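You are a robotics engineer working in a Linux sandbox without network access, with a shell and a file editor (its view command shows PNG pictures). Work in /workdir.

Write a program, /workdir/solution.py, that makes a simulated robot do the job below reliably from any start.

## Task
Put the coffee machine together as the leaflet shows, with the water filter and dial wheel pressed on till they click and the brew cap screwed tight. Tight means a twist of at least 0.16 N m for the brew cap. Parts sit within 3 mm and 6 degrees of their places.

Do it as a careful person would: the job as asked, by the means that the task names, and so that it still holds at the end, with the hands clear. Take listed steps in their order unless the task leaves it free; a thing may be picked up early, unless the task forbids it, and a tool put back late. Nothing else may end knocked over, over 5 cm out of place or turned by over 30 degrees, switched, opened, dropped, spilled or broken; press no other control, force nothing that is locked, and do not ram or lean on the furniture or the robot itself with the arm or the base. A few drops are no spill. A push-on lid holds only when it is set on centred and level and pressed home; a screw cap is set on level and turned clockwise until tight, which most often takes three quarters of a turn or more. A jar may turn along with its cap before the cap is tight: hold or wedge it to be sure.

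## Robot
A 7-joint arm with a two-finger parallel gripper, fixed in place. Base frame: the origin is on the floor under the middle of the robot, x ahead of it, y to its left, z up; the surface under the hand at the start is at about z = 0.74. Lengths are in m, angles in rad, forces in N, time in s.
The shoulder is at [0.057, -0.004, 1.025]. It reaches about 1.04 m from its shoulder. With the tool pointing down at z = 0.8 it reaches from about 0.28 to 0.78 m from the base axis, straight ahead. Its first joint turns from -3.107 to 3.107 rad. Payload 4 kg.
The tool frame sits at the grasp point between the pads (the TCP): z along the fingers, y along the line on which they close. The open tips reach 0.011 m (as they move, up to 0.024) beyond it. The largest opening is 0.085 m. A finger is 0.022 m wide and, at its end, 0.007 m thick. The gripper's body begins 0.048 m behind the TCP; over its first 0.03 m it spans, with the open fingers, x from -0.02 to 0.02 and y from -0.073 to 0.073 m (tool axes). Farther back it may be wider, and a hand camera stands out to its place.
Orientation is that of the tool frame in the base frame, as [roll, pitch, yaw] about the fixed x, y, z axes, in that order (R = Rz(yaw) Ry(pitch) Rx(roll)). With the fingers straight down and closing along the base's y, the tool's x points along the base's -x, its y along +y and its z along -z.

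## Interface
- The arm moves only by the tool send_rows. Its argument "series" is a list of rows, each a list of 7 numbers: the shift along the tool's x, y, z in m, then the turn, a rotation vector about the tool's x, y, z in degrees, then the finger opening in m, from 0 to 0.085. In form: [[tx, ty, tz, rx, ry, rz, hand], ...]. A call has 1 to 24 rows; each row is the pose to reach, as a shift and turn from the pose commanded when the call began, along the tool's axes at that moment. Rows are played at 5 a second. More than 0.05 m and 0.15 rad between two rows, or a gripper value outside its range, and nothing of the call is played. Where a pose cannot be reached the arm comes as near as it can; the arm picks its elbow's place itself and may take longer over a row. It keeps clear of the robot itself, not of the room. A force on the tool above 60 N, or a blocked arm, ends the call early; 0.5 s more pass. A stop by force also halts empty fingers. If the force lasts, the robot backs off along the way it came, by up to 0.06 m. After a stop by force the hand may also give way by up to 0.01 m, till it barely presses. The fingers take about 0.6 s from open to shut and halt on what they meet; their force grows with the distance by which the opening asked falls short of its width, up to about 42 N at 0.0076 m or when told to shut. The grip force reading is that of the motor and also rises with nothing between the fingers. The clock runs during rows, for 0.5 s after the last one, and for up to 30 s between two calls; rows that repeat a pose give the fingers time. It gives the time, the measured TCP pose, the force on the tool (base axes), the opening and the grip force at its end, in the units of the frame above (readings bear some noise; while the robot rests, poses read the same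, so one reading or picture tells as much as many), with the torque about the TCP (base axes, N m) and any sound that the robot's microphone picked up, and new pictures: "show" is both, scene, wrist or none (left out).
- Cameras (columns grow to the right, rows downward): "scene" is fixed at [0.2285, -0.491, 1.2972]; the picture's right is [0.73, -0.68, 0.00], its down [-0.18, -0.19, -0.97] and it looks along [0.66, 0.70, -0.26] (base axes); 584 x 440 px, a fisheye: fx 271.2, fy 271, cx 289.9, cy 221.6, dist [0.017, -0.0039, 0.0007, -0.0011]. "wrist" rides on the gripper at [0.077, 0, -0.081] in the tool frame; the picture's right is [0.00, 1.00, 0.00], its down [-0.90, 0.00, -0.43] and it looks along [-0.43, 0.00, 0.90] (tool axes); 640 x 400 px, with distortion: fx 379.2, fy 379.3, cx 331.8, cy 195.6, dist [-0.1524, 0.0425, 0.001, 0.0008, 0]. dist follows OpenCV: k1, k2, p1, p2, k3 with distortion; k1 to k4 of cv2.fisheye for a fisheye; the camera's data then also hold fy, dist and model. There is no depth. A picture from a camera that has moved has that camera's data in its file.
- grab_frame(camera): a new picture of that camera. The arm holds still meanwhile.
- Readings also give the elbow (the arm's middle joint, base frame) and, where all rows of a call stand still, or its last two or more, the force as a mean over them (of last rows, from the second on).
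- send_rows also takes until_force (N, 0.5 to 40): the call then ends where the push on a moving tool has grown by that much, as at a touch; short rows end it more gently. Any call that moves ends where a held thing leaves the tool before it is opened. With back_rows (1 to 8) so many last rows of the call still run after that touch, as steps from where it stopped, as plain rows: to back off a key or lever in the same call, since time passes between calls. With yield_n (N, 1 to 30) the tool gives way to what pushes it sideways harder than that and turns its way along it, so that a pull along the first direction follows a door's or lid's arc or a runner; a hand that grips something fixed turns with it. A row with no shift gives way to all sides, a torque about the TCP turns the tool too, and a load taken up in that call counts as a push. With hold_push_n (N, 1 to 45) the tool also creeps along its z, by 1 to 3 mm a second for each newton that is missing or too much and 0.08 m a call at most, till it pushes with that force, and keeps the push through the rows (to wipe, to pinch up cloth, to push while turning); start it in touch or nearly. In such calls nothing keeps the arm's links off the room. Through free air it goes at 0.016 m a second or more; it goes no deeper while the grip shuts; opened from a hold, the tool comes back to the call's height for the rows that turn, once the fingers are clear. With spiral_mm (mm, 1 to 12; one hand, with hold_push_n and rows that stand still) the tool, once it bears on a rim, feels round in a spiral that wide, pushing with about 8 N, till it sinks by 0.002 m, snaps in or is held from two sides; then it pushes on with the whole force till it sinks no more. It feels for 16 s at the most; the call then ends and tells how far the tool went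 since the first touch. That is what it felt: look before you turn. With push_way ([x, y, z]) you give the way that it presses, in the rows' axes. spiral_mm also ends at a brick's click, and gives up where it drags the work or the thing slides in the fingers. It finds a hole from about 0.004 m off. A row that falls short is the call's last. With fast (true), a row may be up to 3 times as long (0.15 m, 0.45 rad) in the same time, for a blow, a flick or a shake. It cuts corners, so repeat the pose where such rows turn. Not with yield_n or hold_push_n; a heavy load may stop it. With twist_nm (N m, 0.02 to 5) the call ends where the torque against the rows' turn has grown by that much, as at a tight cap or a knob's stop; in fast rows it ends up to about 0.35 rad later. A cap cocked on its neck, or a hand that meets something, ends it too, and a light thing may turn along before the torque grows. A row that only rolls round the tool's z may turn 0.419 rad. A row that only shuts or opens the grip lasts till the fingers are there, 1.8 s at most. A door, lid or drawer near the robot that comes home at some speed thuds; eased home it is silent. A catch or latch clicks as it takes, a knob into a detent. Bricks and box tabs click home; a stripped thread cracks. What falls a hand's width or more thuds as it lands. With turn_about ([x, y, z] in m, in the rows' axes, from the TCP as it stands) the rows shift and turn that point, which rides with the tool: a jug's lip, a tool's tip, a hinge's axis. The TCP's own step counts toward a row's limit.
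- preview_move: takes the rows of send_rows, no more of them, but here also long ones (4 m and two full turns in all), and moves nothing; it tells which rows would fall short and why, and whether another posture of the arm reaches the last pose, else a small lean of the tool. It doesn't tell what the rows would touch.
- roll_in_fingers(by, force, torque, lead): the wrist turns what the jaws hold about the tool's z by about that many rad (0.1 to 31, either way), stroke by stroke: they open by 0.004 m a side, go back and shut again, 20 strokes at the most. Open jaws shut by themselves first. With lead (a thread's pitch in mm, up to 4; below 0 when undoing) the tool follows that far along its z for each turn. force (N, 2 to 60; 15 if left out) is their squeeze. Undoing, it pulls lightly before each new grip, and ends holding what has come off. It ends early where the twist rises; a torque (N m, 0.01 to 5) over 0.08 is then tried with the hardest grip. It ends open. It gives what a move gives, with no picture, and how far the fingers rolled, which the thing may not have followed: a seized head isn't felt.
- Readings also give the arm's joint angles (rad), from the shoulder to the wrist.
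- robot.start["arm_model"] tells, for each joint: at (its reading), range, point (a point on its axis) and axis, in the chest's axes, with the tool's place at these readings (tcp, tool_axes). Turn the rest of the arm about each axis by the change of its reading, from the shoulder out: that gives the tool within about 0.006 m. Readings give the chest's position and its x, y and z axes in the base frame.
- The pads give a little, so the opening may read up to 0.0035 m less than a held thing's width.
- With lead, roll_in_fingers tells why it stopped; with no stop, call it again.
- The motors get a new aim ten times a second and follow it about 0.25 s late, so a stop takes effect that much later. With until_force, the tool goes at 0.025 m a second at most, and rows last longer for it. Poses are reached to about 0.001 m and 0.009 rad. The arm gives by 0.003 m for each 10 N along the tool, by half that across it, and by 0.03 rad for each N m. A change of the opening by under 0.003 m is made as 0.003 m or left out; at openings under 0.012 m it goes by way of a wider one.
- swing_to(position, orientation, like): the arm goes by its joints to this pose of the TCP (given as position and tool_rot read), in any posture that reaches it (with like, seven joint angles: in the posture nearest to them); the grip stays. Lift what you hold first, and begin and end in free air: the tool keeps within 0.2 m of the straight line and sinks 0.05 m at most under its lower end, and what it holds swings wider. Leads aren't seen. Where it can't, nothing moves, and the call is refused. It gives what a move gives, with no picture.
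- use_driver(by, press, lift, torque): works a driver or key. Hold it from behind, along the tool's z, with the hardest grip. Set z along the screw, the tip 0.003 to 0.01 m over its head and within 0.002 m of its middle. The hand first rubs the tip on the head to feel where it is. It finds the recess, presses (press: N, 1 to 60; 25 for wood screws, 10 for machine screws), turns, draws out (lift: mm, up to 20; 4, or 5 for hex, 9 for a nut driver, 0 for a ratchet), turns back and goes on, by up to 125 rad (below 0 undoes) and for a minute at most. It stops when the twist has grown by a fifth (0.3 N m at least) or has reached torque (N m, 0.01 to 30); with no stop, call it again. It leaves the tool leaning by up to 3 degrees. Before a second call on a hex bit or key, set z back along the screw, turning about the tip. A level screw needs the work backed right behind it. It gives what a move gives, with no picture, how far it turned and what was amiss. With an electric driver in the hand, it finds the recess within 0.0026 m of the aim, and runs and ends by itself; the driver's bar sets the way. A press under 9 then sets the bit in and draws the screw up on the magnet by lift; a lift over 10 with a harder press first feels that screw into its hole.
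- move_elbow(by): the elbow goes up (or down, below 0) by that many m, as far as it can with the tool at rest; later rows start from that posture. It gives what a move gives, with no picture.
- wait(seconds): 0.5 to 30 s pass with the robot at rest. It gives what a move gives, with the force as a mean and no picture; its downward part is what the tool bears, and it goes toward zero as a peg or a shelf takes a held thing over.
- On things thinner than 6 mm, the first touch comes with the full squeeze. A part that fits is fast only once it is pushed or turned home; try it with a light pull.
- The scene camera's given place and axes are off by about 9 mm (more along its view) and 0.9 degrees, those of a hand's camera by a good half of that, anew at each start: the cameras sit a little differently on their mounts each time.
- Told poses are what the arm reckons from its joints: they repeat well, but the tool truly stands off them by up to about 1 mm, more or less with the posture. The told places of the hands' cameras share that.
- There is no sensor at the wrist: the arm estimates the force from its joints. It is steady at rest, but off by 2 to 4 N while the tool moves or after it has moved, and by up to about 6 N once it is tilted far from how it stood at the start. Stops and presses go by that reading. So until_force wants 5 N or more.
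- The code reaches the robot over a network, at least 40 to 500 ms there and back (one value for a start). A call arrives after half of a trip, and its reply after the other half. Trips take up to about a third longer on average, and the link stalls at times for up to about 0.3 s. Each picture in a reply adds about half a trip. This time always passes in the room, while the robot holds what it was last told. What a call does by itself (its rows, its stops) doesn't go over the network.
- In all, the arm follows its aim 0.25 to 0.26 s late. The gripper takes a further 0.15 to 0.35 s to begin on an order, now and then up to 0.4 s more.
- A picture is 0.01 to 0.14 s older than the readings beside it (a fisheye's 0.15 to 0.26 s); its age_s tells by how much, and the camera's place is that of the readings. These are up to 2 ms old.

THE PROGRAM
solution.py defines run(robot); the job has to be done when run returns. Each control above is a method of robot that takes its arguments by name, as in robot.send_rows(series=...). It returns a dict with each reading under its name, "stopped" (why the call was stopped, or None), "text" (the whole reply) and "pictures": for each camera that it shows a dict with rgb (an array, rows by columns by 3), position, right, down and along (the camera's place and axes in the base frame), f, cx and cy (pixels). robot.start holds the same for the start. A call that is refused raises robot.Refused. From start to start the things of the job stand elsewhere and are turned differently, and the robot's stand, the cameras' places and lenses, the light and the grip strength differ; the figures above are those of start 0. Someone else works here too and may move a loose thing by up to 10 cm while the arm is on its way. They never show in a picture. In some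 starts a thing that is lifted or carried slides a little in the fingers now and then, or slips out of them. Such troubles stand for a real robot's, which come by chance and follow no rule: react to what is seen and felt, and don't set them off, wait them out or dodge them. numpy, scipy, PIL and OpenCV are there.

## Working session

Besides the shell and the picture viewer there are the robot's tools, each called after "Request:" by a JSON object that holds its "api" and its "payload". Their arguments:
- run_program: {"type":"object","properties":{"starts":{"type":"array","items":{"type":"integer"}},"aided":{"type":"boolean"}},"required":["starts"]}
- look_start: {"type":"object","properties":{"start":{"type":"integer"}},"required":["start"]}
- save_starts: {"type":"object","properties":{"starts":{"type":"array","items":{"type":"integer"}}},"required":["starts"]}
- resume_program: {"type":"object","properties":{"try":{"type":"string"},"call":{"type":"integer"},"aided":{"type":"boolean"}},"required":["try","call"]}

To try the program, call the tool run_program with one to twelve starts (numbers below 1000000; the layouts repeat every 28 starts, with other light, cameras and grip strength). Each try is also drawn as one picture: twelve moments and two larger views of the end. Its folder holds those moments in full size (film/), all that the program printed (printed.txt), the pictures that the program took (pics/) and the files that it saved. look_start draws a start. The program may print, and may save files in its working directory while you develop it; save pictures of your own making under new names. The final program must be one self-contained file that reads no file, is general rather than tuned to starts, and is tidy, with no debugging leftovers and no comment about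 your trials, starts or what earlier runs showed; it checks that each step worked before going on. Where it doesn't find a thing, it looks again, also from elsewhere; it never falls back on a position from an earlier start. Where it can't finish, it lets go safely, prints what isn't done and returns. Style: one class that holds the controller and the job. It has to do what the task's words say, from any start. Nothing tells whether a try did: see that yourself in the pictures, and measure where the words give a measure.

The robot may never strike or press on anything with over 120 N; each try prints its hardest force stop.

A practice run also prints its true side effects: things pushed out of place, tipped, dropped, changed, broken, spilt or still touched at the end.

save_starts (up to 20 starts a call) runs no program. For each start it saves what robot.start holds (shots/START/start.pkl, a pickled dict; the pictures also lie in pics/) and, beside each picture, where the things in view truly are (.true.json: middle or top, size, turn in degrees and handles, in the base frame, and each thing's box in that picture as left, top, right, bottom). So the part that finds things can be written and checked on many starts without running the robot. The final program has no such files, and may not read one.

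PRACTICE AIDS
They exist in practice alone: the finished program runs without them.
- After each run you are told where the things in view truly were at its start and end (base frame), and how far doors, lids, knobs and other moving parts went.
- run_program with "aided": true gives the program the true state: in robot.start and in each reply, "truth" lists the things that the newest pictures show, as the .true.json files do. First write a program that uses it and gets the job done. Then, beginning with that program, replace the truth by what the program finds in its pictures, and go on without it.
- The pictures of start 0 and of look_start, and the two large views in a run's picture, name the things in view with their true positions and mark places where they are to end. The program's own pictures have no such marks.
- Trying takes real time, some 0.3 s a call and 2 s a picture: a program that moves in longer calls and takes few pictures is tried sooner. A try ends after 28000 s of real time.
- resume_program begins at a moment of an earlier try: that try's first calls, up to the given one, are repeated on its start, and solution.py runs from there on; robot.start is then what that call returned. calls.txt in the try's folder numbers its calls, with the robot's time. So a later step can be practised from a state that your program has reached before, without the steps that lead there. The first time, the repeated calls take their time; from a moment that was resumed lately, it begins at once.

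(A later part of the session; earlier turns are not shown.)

```bash
cd /workdir; cat src/00_head.py src/10_models.py src/20_parts.py
```

```text
"""Puts the coffee machine together in the order of its leaflet.

Every thing has a small solid model. The wrist camera finds the things by fitting the models'
edges to its pictures, and its own mount is calibrated on the machine. A planner picks grasps
that the arm can reach both where a part lies and at its seat, with a regrasp on the table if
need be. Each part is measured in the hand, seated under a force guard and then checked.

Model sizes are in millimetres, all else is in metres and radians. A pose is a 4 x 4 matrix.
"""
from collections import Counter
from functools import cache, lru_cache
from itertools import product
from types import SimpleNamespace as Bag

import cv2
import numpy as np
from scipy.spatial.transform import Rotation

MM = 1e-3
DEG = np.pi / 180
TABLE = 0.74
OPEN = 0.085
UP = np.array([0.0, 0.0, 1.0])
OPPONENTS = np.float32([[1 / 3, 1, 0.5], [1 / 3, -1, 0.5], [1 / 3, 0, -1]])  # brightness, red - green, yellow - blue
inverse = np.linalg.inv
norm = np.linalg.norm


# ---------------------------------------------------------------- poses

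def frame(position=(0, 0, 0), rotation=(0, 0, 0)):
    """A pose from a position and a rotation vector or matrix."""
    rotation = np.asarray(rotation, float)
    pose = np.eye(4)
    pose[:3, :3] = cv2.Rodrigues(rotation)[0] if rotation.ndim == 1 else rotation
    pose[:3, 3] = position
    return pose


def spin(angle):
    return frame(rotation=UP * angle)


def shifted(pose, by):
    moved = pose.copy()
    moved[..., :3, 3] += by
    return moved


def nudged(pose, by, pivot):
    """The pose shifted by the first three numbers and turned about the pivot by the last three."""
    return frame(pivot + by[:3], by[3:6]) @ shifted(pose, -pivot)


def apply(pose, points):
    return points @ pose[:3, :3].T + pose[:3, 3]


def unit(vectors):
    return vectors / (norm(vectors, axis=-1, keepdims=True) + 1e-12)


def wrapped(angles):
    return (angles + np.pi) % (2 * np.pi) - np.pi


def rotation_of(pose):
    return Rotation.from_matrix(pose[:3, :3]).as_rotvec()


def between(start, end, share):
    step = inverse(start) @ end
    return start @ frame(step[:3, 3] * share, rotation_of(step) * share)


def line(start, end, step=0.02):
    """Poses along the straight way from start (left out) to end."""
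    way = inverse(start) @ end
    count = int(max(norm(way[:3, 3]) / step, norm(rotation_of(way)) / min(7 * step, 0.14))) + 1
    return [between(start, end, (k + 1) / count) for k in range(count)]


def flips_of(pose):
    """Quarter turns between upright and this pose."""
    return round(np.arccos(np.clip(pose[2, 2], -1, 1)) / (np.pi / 2))


def pointing_down(heading, lean=0.0):
    """Fingers down and the camera's side toward the heading; the wrist leans to that side."""
    return spin(heading) @ frame(rotation=(np.pi, 0, 0)) @ frame(rotation=(0, -lean, 0))


# ---------------------------------------------------------------- models

def outline(z, half_x, half_y=None, radius=0.0):
    """The corners of a level rounded rectangle, or of a circle if there is no half_y."""
    if half_y is None:
        angles = np.arange(32) * np.pi / 16
        return np.column_stack([half_x * np.cos(angles), half_x * np.sin(angles), np.full(32, z)])
    arc = np.linspace(0, np.pi / 2, 5) if radius else np.array([np.pi / 4])
    return np.array([(sx * (half_x - radius) + radius * np.cos(a), sy * (half_y - radius) + radius * np.sin(a), z)
                     for k, (sx, sy) in enumerate(((1, 1), (-1, 1), (-1, -1), (1, -1))) for a in arc + k * np.pi / 2])


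def loft(colour, rings, at=(0, 0, 0), turn=(0, 0, 0), ends=(True, True), wall=0):
    """A skin over outlines, up the outside of a body and down its inside. No colour: only a mark."""
    place = frame(np.array(at) * MM, turn)
    local = np.array([outline(*ring) for ring in rings]) * MM
    v = apply(place, local)
    w = np.roll(v, -1, 1)
    side = unit(np.cross(w[1:] - v[:-1], v[1:] - w[:-1]))
    axis = np.broadcast_to(place[:3, 2], v[:1].shape)
    bands = np.concatenate([axis if rings[-1][0] < rings[0][0] else -axis, side, axis])
    edges = [np.stack([v, w, bands[:-1], bands[1:]], -2), np.stack([v[:-1], v[1:], side, np.roll(side, 1, 1)], -2)]
    faces = [np.stack([v[:-1], w[:-1], w[1:]], -2), np.stack([v[:-1], w[1:], v[1:]], -2)]
    for closed, a, b in zip(ends, (w[0], v[-1]), (v[0], w[-1])):
        if closed:
            faces.append(np.stack([a, b, np.broadcast_to(a.mean(0), a.shape)], -2))
    low, high = local.min((0, 1)), local.max((0, 1))
    radius = high[0] if len(rings[0]) == 2 else sum(rings[0][3:]) * MM
    solid = Bag(pose=place @ frame((low + high) / 2), half=(high - low) / 2, radius=radius, wall=wall * MM)
    return Bag(colour=colour, solid=solid, edges=np.concatenate([e.reshape(-1, 4, 3) for e in edges]),
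               faces=np.concatenate([f.reshape(-1, 3, 3) for f in faces]))


def model(lofts, spacing=2.0):
    """Points on the edges (with the normals on both sides), faces, coloured spots and solids."""
    edges = np.concatenate([piece.edges for piece in lofts])
    counts = np.diff(np.round(np.cumsum(norm(edges[:, 1] - edges[:, 0], axis=1)) / (spacing * MM)), prepend=0)
    share = np.concatenate([(np.arange(n) + 0.5) / n for n in counts if n])[:, None]
    a, b, left, right = np.repeat(edges, counts.astype(int), 0).transpose(1, 0, 2)
    dice = np.random.default_rng(0)
    spots = []
    for piece in lofts:
        if piece.colour:
            area = norm(np.cross(piece.faces[:, 1] - piece.faces[:, 0], piece.faces[:, 2] - piece.faces[:, 0]), axis=1)
            chosen = piece.faces[dice.choice(len(area), int(area.sum() / (5 * spacing * MM) ** 2) + 25, p=area / area.sum())]
            spots.append((piece.colour, (chosen * dice.dirichlet((1, 1, 1), len(chosen))[..., None]).sum(1)))
    points = a + share * (b - a)
    return Bag(points=points, along=unit(b - a), left=left, right=right, crease=(left * right).sum(1) < 0.85,
               faces=np.concatenate([piece.faces[:0 if piece.colour in (None, "clear") else None] for piece in lofts]), spots=spots,
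               solids=[piece.solid for piece in lofts if piece.colour],
               skin=np.concatenate([points[::6]] + [s[::2] for _, s in spots]))


def distance(solid, pose, points):
    """How far the points lie outside a solid of a thing at this pose."""
    p = np.abs(apply(inverse(pose @ solid.pose), points))
    x, y = p[:, 0] - solid.half[0] + solid.radius, p[:, 1] - solid.half[1] + solid.radius
    across = np.hypot(np.maximum(x, 0), np.maximum(y, 0)) + np.minimum(np.maximum(x, y), 0) - solid.radius
    if solid.wall:
        across = np.maximum(across, -across - solid.wall)
    upright = p[:, 2] - solid.half[2]
    return np.hypot(np.maximum(across, 0), np.maximum(upright, 0)) + np.minimum(np.maximum(across, upright), 0)


def fingertip(opening):
    """How far the tips reach beyond the TCP: the fingers swing on 57 mm links."""
    return 0.057 * np.sqrt(1 - (opening / 0.114 - 0.094) ** 2) - 0.0321


def finger_profile(opening):
    """Sections of a finger from its tip backward: z, half width, inner y and outer y."""
    tip, gap = fingertip(opening) / MM, opening / MM / 2
    return [(tip, 11, gap, gap + 7), (tip - 22, 11, gap, gap + 13), (tip - 36, 11, gap, gap + 23),
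            (tip - 39, 19, gap + 2, gap + 26), (-48, 20, 0, max(gap + 31, 58)), (-78, 20, 0, 70)]


def finger_faces(opening):
    """A cover for what the fingers hide in a picture, in tool axes."""
    tip, gap = fingertip(opening) / MM, opening / MM / 2
    pieces = [loft("black", [(tip - 39, 11.2, 3.8), (tip - 3.8, 11.2, 3.8)], at=(0, gap + 3.6, 0)),
              loft("black", [(tip - 39, 8, 7.5), (tip - 10, 8, 6)], at=(0, gap + 8.5, 0)),
              loft("black", [(-60, 22, 22), (tip - 37, 19, 10)], at=(0, gap + 15, 0))]
    faces = np.concatenate([piece.faces for piece in pieces])
    return np.concatenate([faces, faces * (1, -1, 1)])


@cache
def hand_points(opening):
    """Points on the fingers, the gripper's body, what is mounted on it and the wrist, in tool axes."""
    sections = np.array(finger_profile(opening))
    points = [(x, side * y, z) for a, b, gap in zip(sections, sections[1:], (4, 4, 4, 9, 12))
              for z, half, inner, outer in np.linspace(a, b, int((a[0] - b[0]) / gap) + 2)[:-1]
              for x, y, side in product(np.linspace(-half, half, int(2 * half / gap) + 2), (inner, (inner + outer) / 2, outer), (-1, 1))]
    for box in (((-58, -38), (-22, 0, 22), (-118, -97, -76)), ((58, 76, 95), (-22, 0, 22), (-112, -92, -72)),
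                ((52, 72), (-46, -15, 15, 46), (-165, -130))):
        points += product(*box)
    points += [(r * np.cos(a), r * np.sin(a), z) for a in np.arange(10) * np.pi / 5
               for z, r in zip(range(-85, -370, -28), np.linspace(38, 50, 11))]
    return np.array(points) * MM


PADS = model([loft(None, [(0.05, 17.15, 2.6), (0, 17.15, 2.6)], at=(11, side * 46.9, -10.3), turn=(0, np.pi / 2, 0), ends=(False, False))
              for side in (-1, 1)], 1.5)  # the light sides of the open fingertips
MACHINE_BODY = [loft("black", [(3.1, 110, 116), (16, 110, 116)], ends=(False, False)),
                loft("red", [(16, 54.8, 69), (135, 54.8, 69)], at=(-52.3, 44.9, 0), ends=(False, True))]
MACHINE_HULL = model(MACHINE_BODY, 5)
MACHINE = model(MACHINE_BODY + [
    loft("black", [(16, 21), (30, 21)], at=(62.9, -56.3, 0), ends=(False, True)),
    loft("steel", [(30, 4), (41, 4), (42, 3)], at=(62.9, -56.3, 0), ends=(False, True)),
    loft("steel", [(135, 26), (142.6, 26), (142.6, 22.6), (135.2, 22.6)], at=(-52.4, 70.1, 0), ends=(False, False)),
    loft(None, [(135.2, 7.3, 7.3), (135.1, 7.3, 7.3)], at=(-52.3, -5.9, 0), ends=(False, False)),
    loft(None, [(14.6, 29.7, 40.8), (8, 29.7, 40.8)], at=(-52.4, -67.4, 0), ends=(False, False)),
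    loft(None, [(14.6, 43.2, 29.7), (8, 43.2, 29.7)], at=(59, 72, 0), ends=(False, False)),
    loft(None, [(0.2, 29.8, 24.6), (0.1, 29.8, 24.6)], at=(-52.4, -24.1, 51.1), turn=(np.pi / 2, 0, 0), ends=(False, False)),
], 3.5)


def part(name, lofts, seat, way, turns, grips, finish=None):
    """A loose part, upright on its own origin.

    seat: its place in the machine's axes. way: offsets from there, from where it is measured in the hand,
    by the mouth of the seat, to where it is let go. turns: in how many headings it fits (0: in any).
    grips: a point that the tips must reach, the axis along which they close, the width and a cost.
    """
    shape = model(lofts)
    rests = []
    for flips, turn in ((0, (0, 0, 0)), (1, (0, 90, 0)), (1, (90, 0, 0)), (1, (0, -90, 0)), (1, (-90, 0, 0)), (2, (180, 0, 0))):
        pose = frame(rotation=np.array(turn) * DEG)
        points = apply(pose, shape.points)
        size = np.ptp(points, axis=0)
        if not flips or size[2] < 2.1 * size[:2].min() and (flips == 2 or len(rests) <= (1, 4, 2)[turns] and (turns or not turn[0])):
            middle = points.min(0) + size / 2 * (1, 1, 0)
            usual = not flips or shape.points[:, 2].max() > 2 * size[2]
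            steady = flips == 1 or np.ptp(points[points[:, 2] < middle[2] + 0.1 * MM, 0]) > size[0] / 2
            rests.append(Bag(pose=shifted(pose, -middle), flips=flips, prior=1 if usual else 0.92 if steady else 0.82))
    grasps = []
    for (middle, axis, width, cost), side, lean, depth in product(grips, (0, np.pi), LEANS, (12, 8, 4, 0)):
        pose = frame(np.array(middle) * MM) @ pointing_down(side + (np.pi / 2 if axis == "x" else 0), lean)
        pose = pose @ frame(UP * (depth * MM - fingertip(width * MM)))
        wide = min(OPEN, (width + 20) * MM)
        if not (side and turns != 1) and min(distance(solid, np.eye(4), apply(pose, hand_points(wide))).min() for solid in shape.solids) > MM:
            grasps.append(Bag(pose=pose, width=width * MM, wide=wide, cost=cost + 0.004 * (12 - depth) ** 2))
    return Bag(name=name, shape=shape, seat=frame(np.array(seat) * MM), way=np.array(way) * MM, turns=turns, finish=finish,
               middle=(shape.points.min(0) + shape.points.max(0)) / 2, rests=rests, grasps=grasps,
               twins=np.array([spin(2 * np.pi * k / (turns or 24)) for k in range(turns or 24)]))


def down(*heights):
    return [(0, 0, height) for height in heights]


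LEANS = np.array([0, 180, *(sign * lean for lean in (5, 10, 20, 30, 45, 60, 90, 120, 135, 150) for sign in (1, -1))]) * DEG
PARTS = [
    part("capsule bin",
         [loft("grey", [(0, 28.1, 37.9, 5), (44.4, 28.1, 37.9, 5), (44.4, 25.2, 35, 1), (3, 25.2, 35, 1)], at=(0, 5.6, 0), wall=3),
          loft("steel", [(32, 11.8, 5.7, 1.5), (41.6, 11.8, 5.7, 1.5)], at=(0, -37.9, 0))],
         seat=(-52.4, 9.3, 28), way=[(0, -98, 0.8), (0, -81, 0.8), (0, -34, 0.8)], turns=1, finish="push",
         grips=[((0, -25, 30), "x", 56.2, 0), ((0, 5, 26), "x", 56.2, 0.3), ((0, 42, 36), "y", 3, 1.5), ((0, -30.8, 41), "y", 3, 3)]),
    part("drip cup",
         [loft("black", [(0, 29.1, 40.1, 4), (31.4, 29.1, 40.1, 4), (31.4, 26.2, 37.2, 1), (3, 26.2, 37.2, 1)], wall=3)],
         seat=(-52.4, -67.4, 7.2), way=[(0, -22, 28), (0, -22, 12), (0, 0, 11), (0, 0, 0)], turns=2,
         grips=[((0, y, 22), "x", 58.2, abs(y) / 50) for y in (-26, -13, 0, 13, 26)]
         + [((0, 0, 20), "y", 80.2, 1.5), ((0, 38.6, 24), "y", 3, 1.5)]),
    part("drip grid",
         [loft("steel", [(6, 28.8, 39.8, 4), (14.2, 28.8, 39.8, 4)]), loft("black", [(0, 25, 36, 1), (6, 25, 36, 1)])]
         + [loft(None, [(14.9, 19, 1.4), (14.8, 19, 1.4)], at=(0, 8 * k - 28, 0), ends=(False, False)) for k in range(8)],
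         seat=(-52.4, -67.4, 33), way=[(0, -22, 26), (0, -22, 9), (0, 0, 9), (0, 0, 1.5)], turns=2,
         grips=[((0, y, 6.5), "x", 57.8, abs(y) / 25) for y in (-24, -16, -8, 0, 8, 16, 24)] + [((0, 0, 6.5), "y", 79.8, 1.5)]),
    part("dial wheel",
         [loft("steel", [(11, 4.3), (1.2, 4.3), (0, 5.5), (0, 16.1), (16.8, 16.1), (19, 14.1)])]
         + [loft(None, [(1.2, 4.3), (0, 5.5)], ends=(False, False))] * 3,  # only the socket tells its faces apart
         seat=(62.9, -56.3, 30), way=down(30, 15, 0), turns=0, finish="click", grips=[((0, 0, 8), "x", 32.2, 0)]),
    part("water tank",
         [loft("clear", [(0, 42.6, 29, 3.6), (114.8, 42.6, 29, 3.6), (114.8, 40, 26.4, 1), (114, 40, 26.4, 1)], ends=(False, False), wall=3)]
         + [loft(None, [(12, radius), (11.9, radius)], ends=(False, False)) for radius in (6.3, 10.5)],
         seat=(59, 72, 7.2), way=down(28, 11, 0), turns=2,
         grips=[((x, 0, 94), "y", 58, abs(x) / 40) for x in (-15, 0, 15)] + [((41.3, 0, 106), "x", 2.6, 1.5)]),
    part("water filter",
         [loft("white", [(0, 17.5), (0.5, 18), (50, 18), (54, 15)]), loft("blue", [(54, 6.9), (98.6, 6.9)])],
         seat=(59, 72, 11), way=down(127, 14, 0), turns=0, finish="click", grips=[((0, 0, 90), "x", 13.8, 0), ((0, 0, 36), "x", 36, 0)]),
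    part("tank lid",
         [loft("black", [(6.3, 42.6, 29.1, 4.3), (10, 42.6, 29.1, 4.3)]), loft("black", [(0, 39.6, 26.1, 1), (6.3, 39.6, 26.1, 1)]),
          loft("black", [(10, 20.1, 7.1, 4.5), (23.1, 20.1, 7.1, 4.5), (25.2, 18, 5, 2.4)])],
         seat=(59, 72, 116), way=down(24, 9, 0), turns=2,
         grips=[((0, 0, 16), "y", 14.2, 0), ((0, 0, 16), "x", 40.2, 0.7), ((0, 0, 6.5), "y", 58.2, 2)]),
    part("brew chamber",
         [loft("gold", [(0, 21.1), (0.9, 22), (48, 22), (48, 18.2), (46.5, 16.6), (30, 16.6)])],
         seat=(-52.4, 70.1, 110.5), way=down(50, 35, 0), turns=0, grips=[((0, 0, 38), "x", 44, 0), ((0, 0, 26), "x", 44, 0)]),
    part("coffee capsule",
         [loft("purple", [(0, 15.1), (0.9, 16), (21.2, 16), (27.1, 13.6), (30, 6)])],
         seat=(-52.4, 70.1, 145), way=down(32, 17, 2.5), turns=0, grips=[((0, 0, 14), "x", 32, 0)]),
    part("brew cap",
         [loft("black", [(0, 29), (44, 29)]), loft("steel", [(44, 30.1), (45, 30.1), (50.2, 26), (52, 10)])],
         seat=(-52.4, 70.1, 135), way=down(45, 11, 0), turns=0, finish="screw", grips=[((0, 0, 30), "x", 59, 0)]),
    part("coffee spout",
         [loft("steel", [(17, 12.1, 39.2, 6.4), (31, 12.1, 39.2, 6.4), (32, 11.1, 38.2, 5.4)]),
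          loft("steel", [(0, 6, 6), (0.7, 6.7, 6.7), (17, 6.7, 6.7)], at=(0, 27.1, 0)),
          loft("black", [(0, 7.4), (8, 8.8), (17, 8.8)], at=(0, -27.2, 0))],
         seat=(-52.3, -33, 118), way=down(35, 20, 0), turns=1,
         grips=[((0, y, 23), "x", 24.2, abs(y - 24) / 30) for y in (-12, 0, 12, 24)] + [((0, 0, 23), "y", 78.4, 1.5)]),
]
```

```bash
cd /workdir; cat src/30_vision.py src/40_arm.py
```

```text
# ---------------------------------------------------------------- pictures

COLOURS = {  # ranges of brightness, red - green and yellow - blue, as logarithms relative to the table
    "table": ((-0.6, 0.3), (-0.03, 0.04), (-0.05, 0.09)),
    "black": ((-4.0, -0.6), (-0.13, 0.05), (-0.3, 0.08)),
    "grey": ((-1.9, -0.2), (-0.14, 0.0), (-0.3, 0.0)),
    "steel": ((-0.7, 1.0), (-0.15, 0.02), (-0.32, 0.0)),
    "white": ((-0.3, 0.6), (-0.12, -0.02), (-0.26, -0.06)),
    "clear": ((-0.7, -0.05), (-0.3, -0.04), (-0.4, -0.05)),
    "blue": ((-1.2, 0.1), (-0.9, -0.18), (-1.2, -0.35)),
    "gold": ((-1.8, 0.6), (0.03, 0.4), (0.3, 2.0)),
    "purple": ((-1.6, 0.4), (0.08, 0.8), (-1.0, -0.12)),
    "red": ((-2.2, 0.1), (0.22, 1.8), (-0.1, 0.7)),
}
USUAL_TABLE = np.float32([4.75, 0.13, 0.31])


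def likeness(colours, name):
    """One for colours in the range of that name, falling to zero outside it."""
    low, high = np.float32(COLOURS[name]).T
    beyond = np.maximum(np.maximum(low - colours, colours - high), 0) / np.float32([0.2, 0.025, 0.04])
    return np.exp(-(beyond ** 2).sum(-1))


def table_colour(colours, guess):
    """The commonest colour near the guess."""
    colours = colours[::4, ::4].reshape(-1, 3)
    for width in (2, 1.5, 1, 1):
        near = norm((colours - guess) / (0.5, 0.04, 0.06), axis=1) < width
        if near.mean() > 0.04:
            guess = np.median(colours[near], 0)
    return guess


def project(view, points):
    """Pixels of points given in the camera's axes."""
    x, y = np.moveaxis(np.clip(points[..., :2] / np.maximum(points[..., 2:], MM), -1.5, 1.5), -1, 0)
    k1, k2, p1, p2, k3 = view.dist
    r = x * x + y * y
    gain = 1 + r * (k1 + r * (k2 + r * k3))
    bent = np.stack([x * gain + 2 * p1 * x * y + p2 * (r + 2 * x * x), y * gain + p1 * (r + 2 * y * y) + 2 * p2 * x * y], -1)
    return bent * view.focal + view.centre


def sample(image, pixels):
    """The image at these pixels ([row, column, 2] or a list of them); zero outside."""
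    if pixels.ndim == 2:
        return sample(image, pixels[None])[0] if len(pixels) else image[0, :0]
    return cv2.remap(image, pixels.astype(np.float32), None, cv2.INTER_LINEAR)


def doubled(directions):
    """Directions with their angles doubled, so that opposite ones become the same."""
    x, y = np.moveaxis(directions, -1, 0)
    return np.stack([x * x - y * y, 2 * x * y], -1)


def edge_field(tone, faint):
    """For each pixel the doubled normal of its edge; short where that is faint or as soft as a shadow."""
    x, y = cv2.Sobel(tone, -1, 1, 0, scale=1 / 8), cv2.Sobel(tone, -1, 0, 1, scale=1 / 8)
    xx, yy, xy = (cv2.transform(a * b, np.ones((1, 3))) for a, b in ((x, x), (y, y), (x, y)))
    slope = np.sqrt(xx + yy) + 1e-6
    weight = np.clip(2.5 - 2.2 * cv2.GaussianBlur(slope, (0, 0), 2) / slope, 0, 1) / (xx + yy + faint ** 2)
    return cv2.merge([(xx - yy) * weight, 2 * xy * weight])


def camera_pose(picture):
    return frame(picture["position"], Rotation.from_matrix(np.column_stack([picture[name] for name in ("right", "down", "along")])).as_matrix())


def view_from(picture, opening, camera):
    """A picture made ready for matching. The fingers are blanked out if their opening is given."""
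    rgb = picture["rgb"].astype(np.float32)
    tone = cv2.GaussianBlur(np.log(rgb + 40), (0, 0), 0.6)
    colour = np.log(cv2.GaussianBlur(rgb, (0, 0), 1.2) + 6) @ OPPONENTS
    table = table_colour(colour, camera.table)
    tool = camera_pose(picture) @ inverse(camera.told)
    view = Bag(picture=picture, opening=opening, tool=tool, from_base=inverse(tool @ camera.mount), table=table,
               colour=colour - np.float32([table[0], *camera.table[1:]]), tone=tone,
               faint=2 * float(np.median(norm(tone[:, 2:] - tone[:, :-2], axis=2))) + 0.01, dist=picture["dist"],
               focal=np.array([picture["f"], picture["fy"]]), centre=np.array([picture["cx"], picture["cy"]]),
               free=np.pad(np.ones((rgb.shape[0] - 10, rgb.shape[1] - 10), np.float32), 5))
    if opening is not None:
        for corners in project(view, apply(inverse(camera.mount), finger_faces(opening))):
            cv2.fillConvexPoly(view.free, corners.round().astype(np.int32), 0)
    view.free = cv2.erode(view.free, np.ones((5, 5)))
    view.edges = edge_field(tone, view.faint) * view.free[..., None]
    return view


def hidden(points, faces):
    """Which points lie behind one of the triangles, all in the camera's axes."""
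    a, b, c = faces.transpose(1, 0, 2)
    planes = np.cross(a, b), np.cross(b, c), np.cross(c, a)
    volume = (a * planes[1]).sum(1)
    u, v, w = (np.float32(points) @ np.float32(plane.T * np.sign(volume)) for plane in planes)
    nearer = np.float32(1 - 0.8 * MM / norm(points, axis=1, keepdims=True))
    return ((np.minimum(np.minimum(u, v), w) >= 0) & (np.float32(np.abs(volume)) < nearer * (u + v + w))).any(1)


def outlined(shape, eye):
    """Indices of the shape's edge points that are on a crease facing the eye or on its silhouette."""
    left, right = ((eye - shape.points) * np.stack([shape.left, shape.right])).sum(2) > 0
    return np.flatnonzero((left != right) | (shape.crease & left))


def in_sight(view, pose, points, faces):
    """Which points of a shape at this pose the view shows; faces are in the camera's axes."""
    points = apply(pose, points)
    shown = sample(view.free, project(view, points)) > 0.9
    if shown.any():
        rays, corners = points[shown, :2] / points[shown, 2:], faces[..., :2] / np.maximum(faces[..., 2:], MM)
        near = ((corners.max(1) > rays.min(0)) & (corners.min(1) < rays.max(0))).all(1)
        shown[shown] = ~hidden(points[shown], faces[near])
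    return shown


def trace(shape, view, pose, cover):
    """The shape's edge points that the view shows, their pixels and their normals there."""
    chosen = outlined(shape, inverse(pose)[:3, 3])
    chosen = chosen[in_sight(view, pose, shape.points[chosen], np.concatenate([apply(pose, shape.faces), cover]))]
    pixels = project(view, apply(pose, shape.points[chosen]))
    along = project(view, apply(pose, shape.points[chosen] + 0.1 * MM * shape.along[chosen])) - pixels
    return shape.points[chosen], pixels, unit(along)[:, ::-1] * (1, -1)


def nearest_edges(view, pixels, normals, reach):
    """How far along each normal the likeliest edge lies (in pixels), and how clear it is (0 to 1)."""
    steps = np.arange(-reach - 1.5, reach + 1.6, 0.5)
    across = pixels[:, None] + normals[:, None] * steps[:, None]
    profile = sum(sample(view.tone, across + normals[:, None, ::-1] * (aside, -aside)) for aside in np.linspace(-2.2, 2.2, 5)) / 5
    slope = norm(profile[:, 2:] - profile[:, :-2], axis=2)
    before, here, after, steps = slope[:, :-2], slope[:, 1:-1], slope[:, 2:], steps[2:-2]
    clear = ((here > before) & (here >= after)) * here ** 2 / (here ** 2 + view.faint ** 2) * sample(view.free, across[:, 2:-2])
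    best = np.arange(len(pixels)), (clear * np.sqrt(here) * np.exp(-2 * (steps / reach) ** 2)).argmax(1)
    fraction = (before - after)[best] / np.minimum((before - 2 * here + after)[best], -1e-9)
    return steps[best[1]] + 0.25 * np.clip(fraction, -1, 1), clear[best]


def best_on_grid(traces, now):
    """A coarse-to-fine search over the three parameters that move the edges most."""
    effect = np.sqrt(2 * np.mean(np.concatenate([t.across for t in traces]) ** 2, 0)) + 1e-3
    chosen = np.argsort(-effect)[:3]
    shift, span = np.zeros(len(now)), 2.5 * effect[chosen]
    while span.max() > 3:
        step = max(span.max() / 9, 1)
        grid = np.stack(np.meshgrid(*(np.arange(-n, n + 1) * step for n in np.round(span / step)), indexing="ij"), -1)
        shifts = np.tile(shift, (grid[..., 0].size, 1))
        shifts[:, chosen] += grid.reshape(len(shifts), -1) / effect[chosen]
        score, count = 0, 0
        for t in traces:
            some = slice(None, None, len(t.pixels) // 150 + 1)
            field = sample(cv2.GaussianBlur(t.view.edges, (0, 0), 0.5 * step),
                           t.pixels[some] + np.moveaxis(t.slope[some] @ shifts.T, -1, 0))
            score, count = score + field.reshape(len(shifts), -1) @ np.float32(doubled(t.normals[some]).ravel()), count + field.shape[1]
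        shift = shifts[np.argmax(score / count * np.exp(-0.015 * ((now + shifts) ** 2).sum(1)))]
        span = np.minimum(span, 2 * step)
    return shift


def fit(shape, views, pose_in, spread, cover, reaches=(4, 2.5, 1.5)):
    """The parameters (about zero, with this spread) that lay the shape's edges best on the pictures.

    pose_in(view, parameters) is the shape's pose in a camera's axes; cover(view) gives the faces before it.
    """
    units = np.diag(spread)[np.flatnonzero(spread)]
    now = np.zeros(len(units))
    for reach in (None, *reaches):
        traces = []
        for view in views:
            points, pixels, normals = trace(shape, view, pose_in(view, now @ units), cover(view))
            if len(points) > 8:
                slope = [project(view, apply(pose_in(view, now @ units + 0.01 * unit_step), points)) - pixels for unit_step in units]
                slope = 100 * np.stack(slope, -1)
                traces.append(Bag(view=view, pixels=pixels, normals=normals, slope=slope, across=(normals[..., None] * slope).sum(1)))
        if not traces:
            break
        if reach is None:
            now += best_on_grid(traces, now)
            continue
        offset, clear = np.concatenate([nearest_edges(t.view, t.pixels, t.normals, reach) for t in traces], 1)
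        slope = np.concatenate([t.across for t in traces])
        shift = np.zeros(len(now))
        for _ in range(8):
            weight = 0.5 * clear / (1 + ((slope @ shift - offset) / (0.15 * reach + 0.1)) ** 2)
            shift = np.linalg.solve(slope.T * weight @ slope + np.eye(len(now)), slope.T * weight @ offset - now)
        now += shift
    return now @ units


def judge(shape, views, pose_in, cover):
    """How well the pictures bear a pose out: by edges, by colours, and by how much steel outshines black."""
    edges, colours = [], [np.zeros((0, 3), np.float32) for _ in shape.spots]
    for view in views:
        pose, faces = pose_in(view), cover(view)
        _, pixels, normals = trace(shape, view, pose, faces)
        if len(pixels) > 8:
            fields = [sample(view.edges, pixels + aside * normals) for aside in (-1, 0, 1)]
            edges += list((fields * doubled(normals)).sum(2).max(0))
            faces = np.concatenate([apply(pose, shape.faces), faces])
            for k, (_, spots) in enumerate(shape.spots):
                spots = apply(pose, spots[in_sight(view, pose, spots, faces)])
                colours[k] = np.concatenate([colours[k], sample(view.colour, project(view, spots))])
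    named = [(name, seen) for (name, _), seen in zip(shape.spots, colours)]
    weights = np.sqrt([len(seen) for seen in colours]) + 1e-9
    shares = [(likeness(seen, name).sum() + 0.5) / (len(seen) + 1) for name, seen in named]
    edge, colour = sum(edges) / (len(edges) + 15), np.exp(weights @ np.log(shares) / weights.sum())
    steel, black = (dict(named).get(name, ()) for name in ("steel", "black"))
    contrast = steel[:, 0].mean() - black[:, 0].mean() if len(steel) and len(black) else 0
    return Bag(edge=edge, colour=colour, score=edge * colour, contrast=contrast, count=len(edges))


def warp(view, cells):
    """The pixels of a grid of points in the base frame."""
    size = np.array(cells.shape[1::-1])
    return cv2.resize(np.float32(project(view, apply(view.from_base, cv2.resize(cells, size // 4)))), size)


def table_cells(centre, half, step):
    ticks = step * np.arange(-2 * int(half / step / 2), 2 * int(half / step / 2))
    return np.stack(np.meshgrid(centre[0] + ticks, centre[1] + ticks, [TABLE]), -1)[:, :, 0]


def relief(views, centre, half, step=0.002):
    """How well the views agree on an edge over each cell of the table, by its level (4 mm each) and direction."""
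    cells = table_cells(centre, half, step)

    @cache
    def field(level):
        total, weight = np.zeros((*cells.shape[:2], 2), np.float32), np.full(cells.shape[:2], 0.3, np.float32)
        for view in views:
            pixels = warp(view, cells + UP * 0.004 * level)
            free = cv2.erode(sample(view.free, pixels), None)
            x, y, width, height = cv2.boundingRect(np.uint8(free > 0))
            if width:
                seen = np.s_[y:y + height, x:x + width]
                total[seen] += edge_field(sample(view.tone, pixels[seen]), view.faint) * cv2.merge([free[seen]] * 2)
                weight += free
        return [np.int8(np.round(120 * cv2.GaussianBlur(plane / weight, (0, 0), 0.6))) for plane in cv2.split(total)]

    @lru_cache(100)
    def response(level, direction):
        x, y = field(level)
        return cv2.addWeighted(x, np.cos(direction * np.pi / 5), y, np.sin(direction * np.pi / 5), 0)
    return Bag(cells=cells, step=step, response=response)


def candidates(ground, shape, rest, count):
    """The likeliest places of a shape that lies on the table in this way."""
    chosen = []
    for aside in ((0.15, 0.05), (-0.05, 0.15), (-0.15, -0.05), (0.05, -0.15)):
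        above = inverse(frame((*aside, 0.45), (np.pi, 0, 0))) @ rest
        outer = outlined(shape, inverse(above)[:3, 3])
        chosen += list(outer[~hidden(apply(above, shape.points[outer]), apply(above, shape.faces))])
    chosen = np.sort(chosen)
    chosen = chosen[np.abs(shape.along[chosen] @ rest[2, :3]) < 0.7]
    chosen = chosen[np.linspace(0, len(chosen) - 1, 120).astype(int)]
    points, along = apply(rest, shape.points[chosen]) / ground.step, shape.along[chosen] @ rest[:2, :3].T
    levels, slants = np.round(points[:, 2] * ground.step / 0.004), np.arctan2(along[:, 0], -along[:, 1])
    rim = int(norm(points[:, :2], axis=1).max()) + 2
    rows, columns = (size - 2 * rim for size in ground.cells.shape[:2])
    is_round = np.abs((unit(points[:, :2]) * along).sum(1)).max() < 0.3
    angles = np.linspace(0, 2 * np.pi, 1 if is_round else 2 * int(1.4 * rim), endpoint=False)
    best, turn = np.zeros((2, rows, columns), np.int16)
    for index, angle in enumerate(angles):
        offsets, score = np.round(apply(spin(angle), points)).astype(int) + rim, np.zeros_like(best)
        for (x, y, _), level, direction in zip(offsets, levels, np.round((slants + angle) * 10 / np.pi) % 10):
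            score += ground.response(level, direction)[y:y + rows, x:x + columns]
        turn[score > best] = index
        np.maximum(best, score, out=best)
    peaks = np.argwhere((best == cv2.dilate(best, np.ones((9, 9)))) & (best > 7 * len(points)))
    peaks = peaks[np.argsort(-best[tuple(peaks.T)])[:count]]
    return [frame(ground.cells[y + rim, x + rim]) @ spin(angles[turn[y, x]]) @ rest for y, x in peaks]


# ---------------------------------------------------------------- the arm

SWIVELS = np.array([0, -20, 20, -40, 40]) * DEG


def about_z(angles):
    c, s, zero = np.cos(angles), np.sin(angles), np.zeros_like(angles)
    return np.stack([c, -s, zero, s, c, zero, zero, zero, zero + 1], -1).reshape(*angles.shape, 3, 3)


def about_y(angles):
    return about_z(angles)[..., [1, 2, 0], :][..., [1, 2, 0]]


def arm_from(start):
    told = start["arm_model"]
    points = np.array(told["point"] + [told["tcp"]])
    upper, fore, hand = norm(np.diff(points[[1, 3, 5, 7]], axis=0), axis=1)
    limits = np.array(told["range"])
    limits[3, 0] = 0.09  # the elbow stays a little bent
    return Bag(shoulder=np.array(start["chest position"]) + (*points[0, :2], points[1, 2]),
               upper=upper, fore=fore, hand=hand, limits=limits)


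def tool_at(arm, q):
    """The tool's pose at these joint angles, to about a centimetre."""
    pose = frame(arm.shoulder)
    for roll, bend, length in ((q[0], q[1], arm.upper), (-q[2], q[3], arm.fore), (-q[4], q[5], arm.hand)):
        pose = pose @ spin(roll) @ frame(rotation=(0, bend, 0)) @ frame(UP * length)
    return pose @ spin(np.pi - q[6])


def postures(arm, poses):
    """Joint angles for each pose and each swivel of the elbow: [..., swivel, joint]."""
    rotation = poses[..., None, :3, :3]
    wrist = poses[..., None, :3, 3] - arm.hand * rotation[..., 2] - arm.shoulder
    reach = norm(wrist, axis=-1, keepdims=True)
    out = wrist / reach
    above = unit(UP - out * out[..., 2:])
    aside = above * np.cos(SWIVELS)[:, None] + np.cross(out, above) * np.sin(SWIVELS)[:, None]
    rise = np.arccos(np.clip((arm.upper ** 2 + reach ** 2 - arm.fore ** 2) / (2 * arm.upper * reach), -1, 1))
    upper = out * np.cos(rise) + aside * np.sin(rise)
    ahead = np.where((upper[..., :2] * out[..., :2]).sum(-1) < 0, -1.0, 1.0)
    q1 = np.arctan2(ahead * upper[..., 1], ahead * upper[..., 0])
    q2 = ahead * np.arccos(np.clip(upper[..., 2], -1, 1))
    axes = about_z(q1) @ about_y(q2)
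    fore = (unit(wrist - arm.upper * upper)[..., None, :] @ axes)[..., 0, :]
    q3 = -np.arctan2(fore[..., 1], fore[..., 0])
    q4 = np.arccos(np.clip(fore[..., 2], -1, 1))
    rest = (axes @ about_z(-q3) @ about_y(q4)).swapaxes(-1, -2) @ rotation * (-1, -1, 1)
    q5 = -np.arctan2(rest[..., 1, 2], rest[..., 0, 2])
    q6 = np.arccos(np.clip(rest[..., 2, 2], -1, 1))
    q7 = -np.arctan2(rest[..., 2, 1], -rest[..., 2, 0])
    return np.stack([q1, q2, q3, q4, q5, q6, q7], -1)


def strain(arm, paths):
    """How awkward each path [..., pose] is at each swivel; infinite where the arm cannot follow it."""
    q = postures(arm, paths)
    room = np.minimum(q - arm.limits[:, 0], arm.limits[:, 1] - q)
    room[..., 5] = np.minimum(room[..., 5], q[..., 5])
    tight = (np.maximum(0, 1 - room / (0.4, 0.4, 0.4, 0.55, 0.4, 0.4, 0.4)) ** 2) @ (1, 1, 1, 3, 1, 1, 1)
    cost = tight.max(-2) + 0.6 * np.abs(SWIVELS)
    jump = np.abs(np.diff(q, axis=-3, prepend=q[..., :1, :, :])).max((-1, -3))
    return np.where((room.min((-1, -3)) < 0.06) | (jump > 2), np.inf, cost)


def within_reach(arm, pose):
    """The pose, drawn level toward the shoulder or away from it as far as the arm needs."""
    wrist = pose[:3, 3] - arm.hand * pose[:3, 2] - arm.shoulder
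    spans = np.sqrt(np.maximum(np.array([0.28, 0.724]) ** 2 - wrist[2] ** 2, 0.01))
    level = norm(wrist[:2])
    return shifted(pose, (*wrist[:2] * (np.clip(level, *spans) / level - 1), 0))
```

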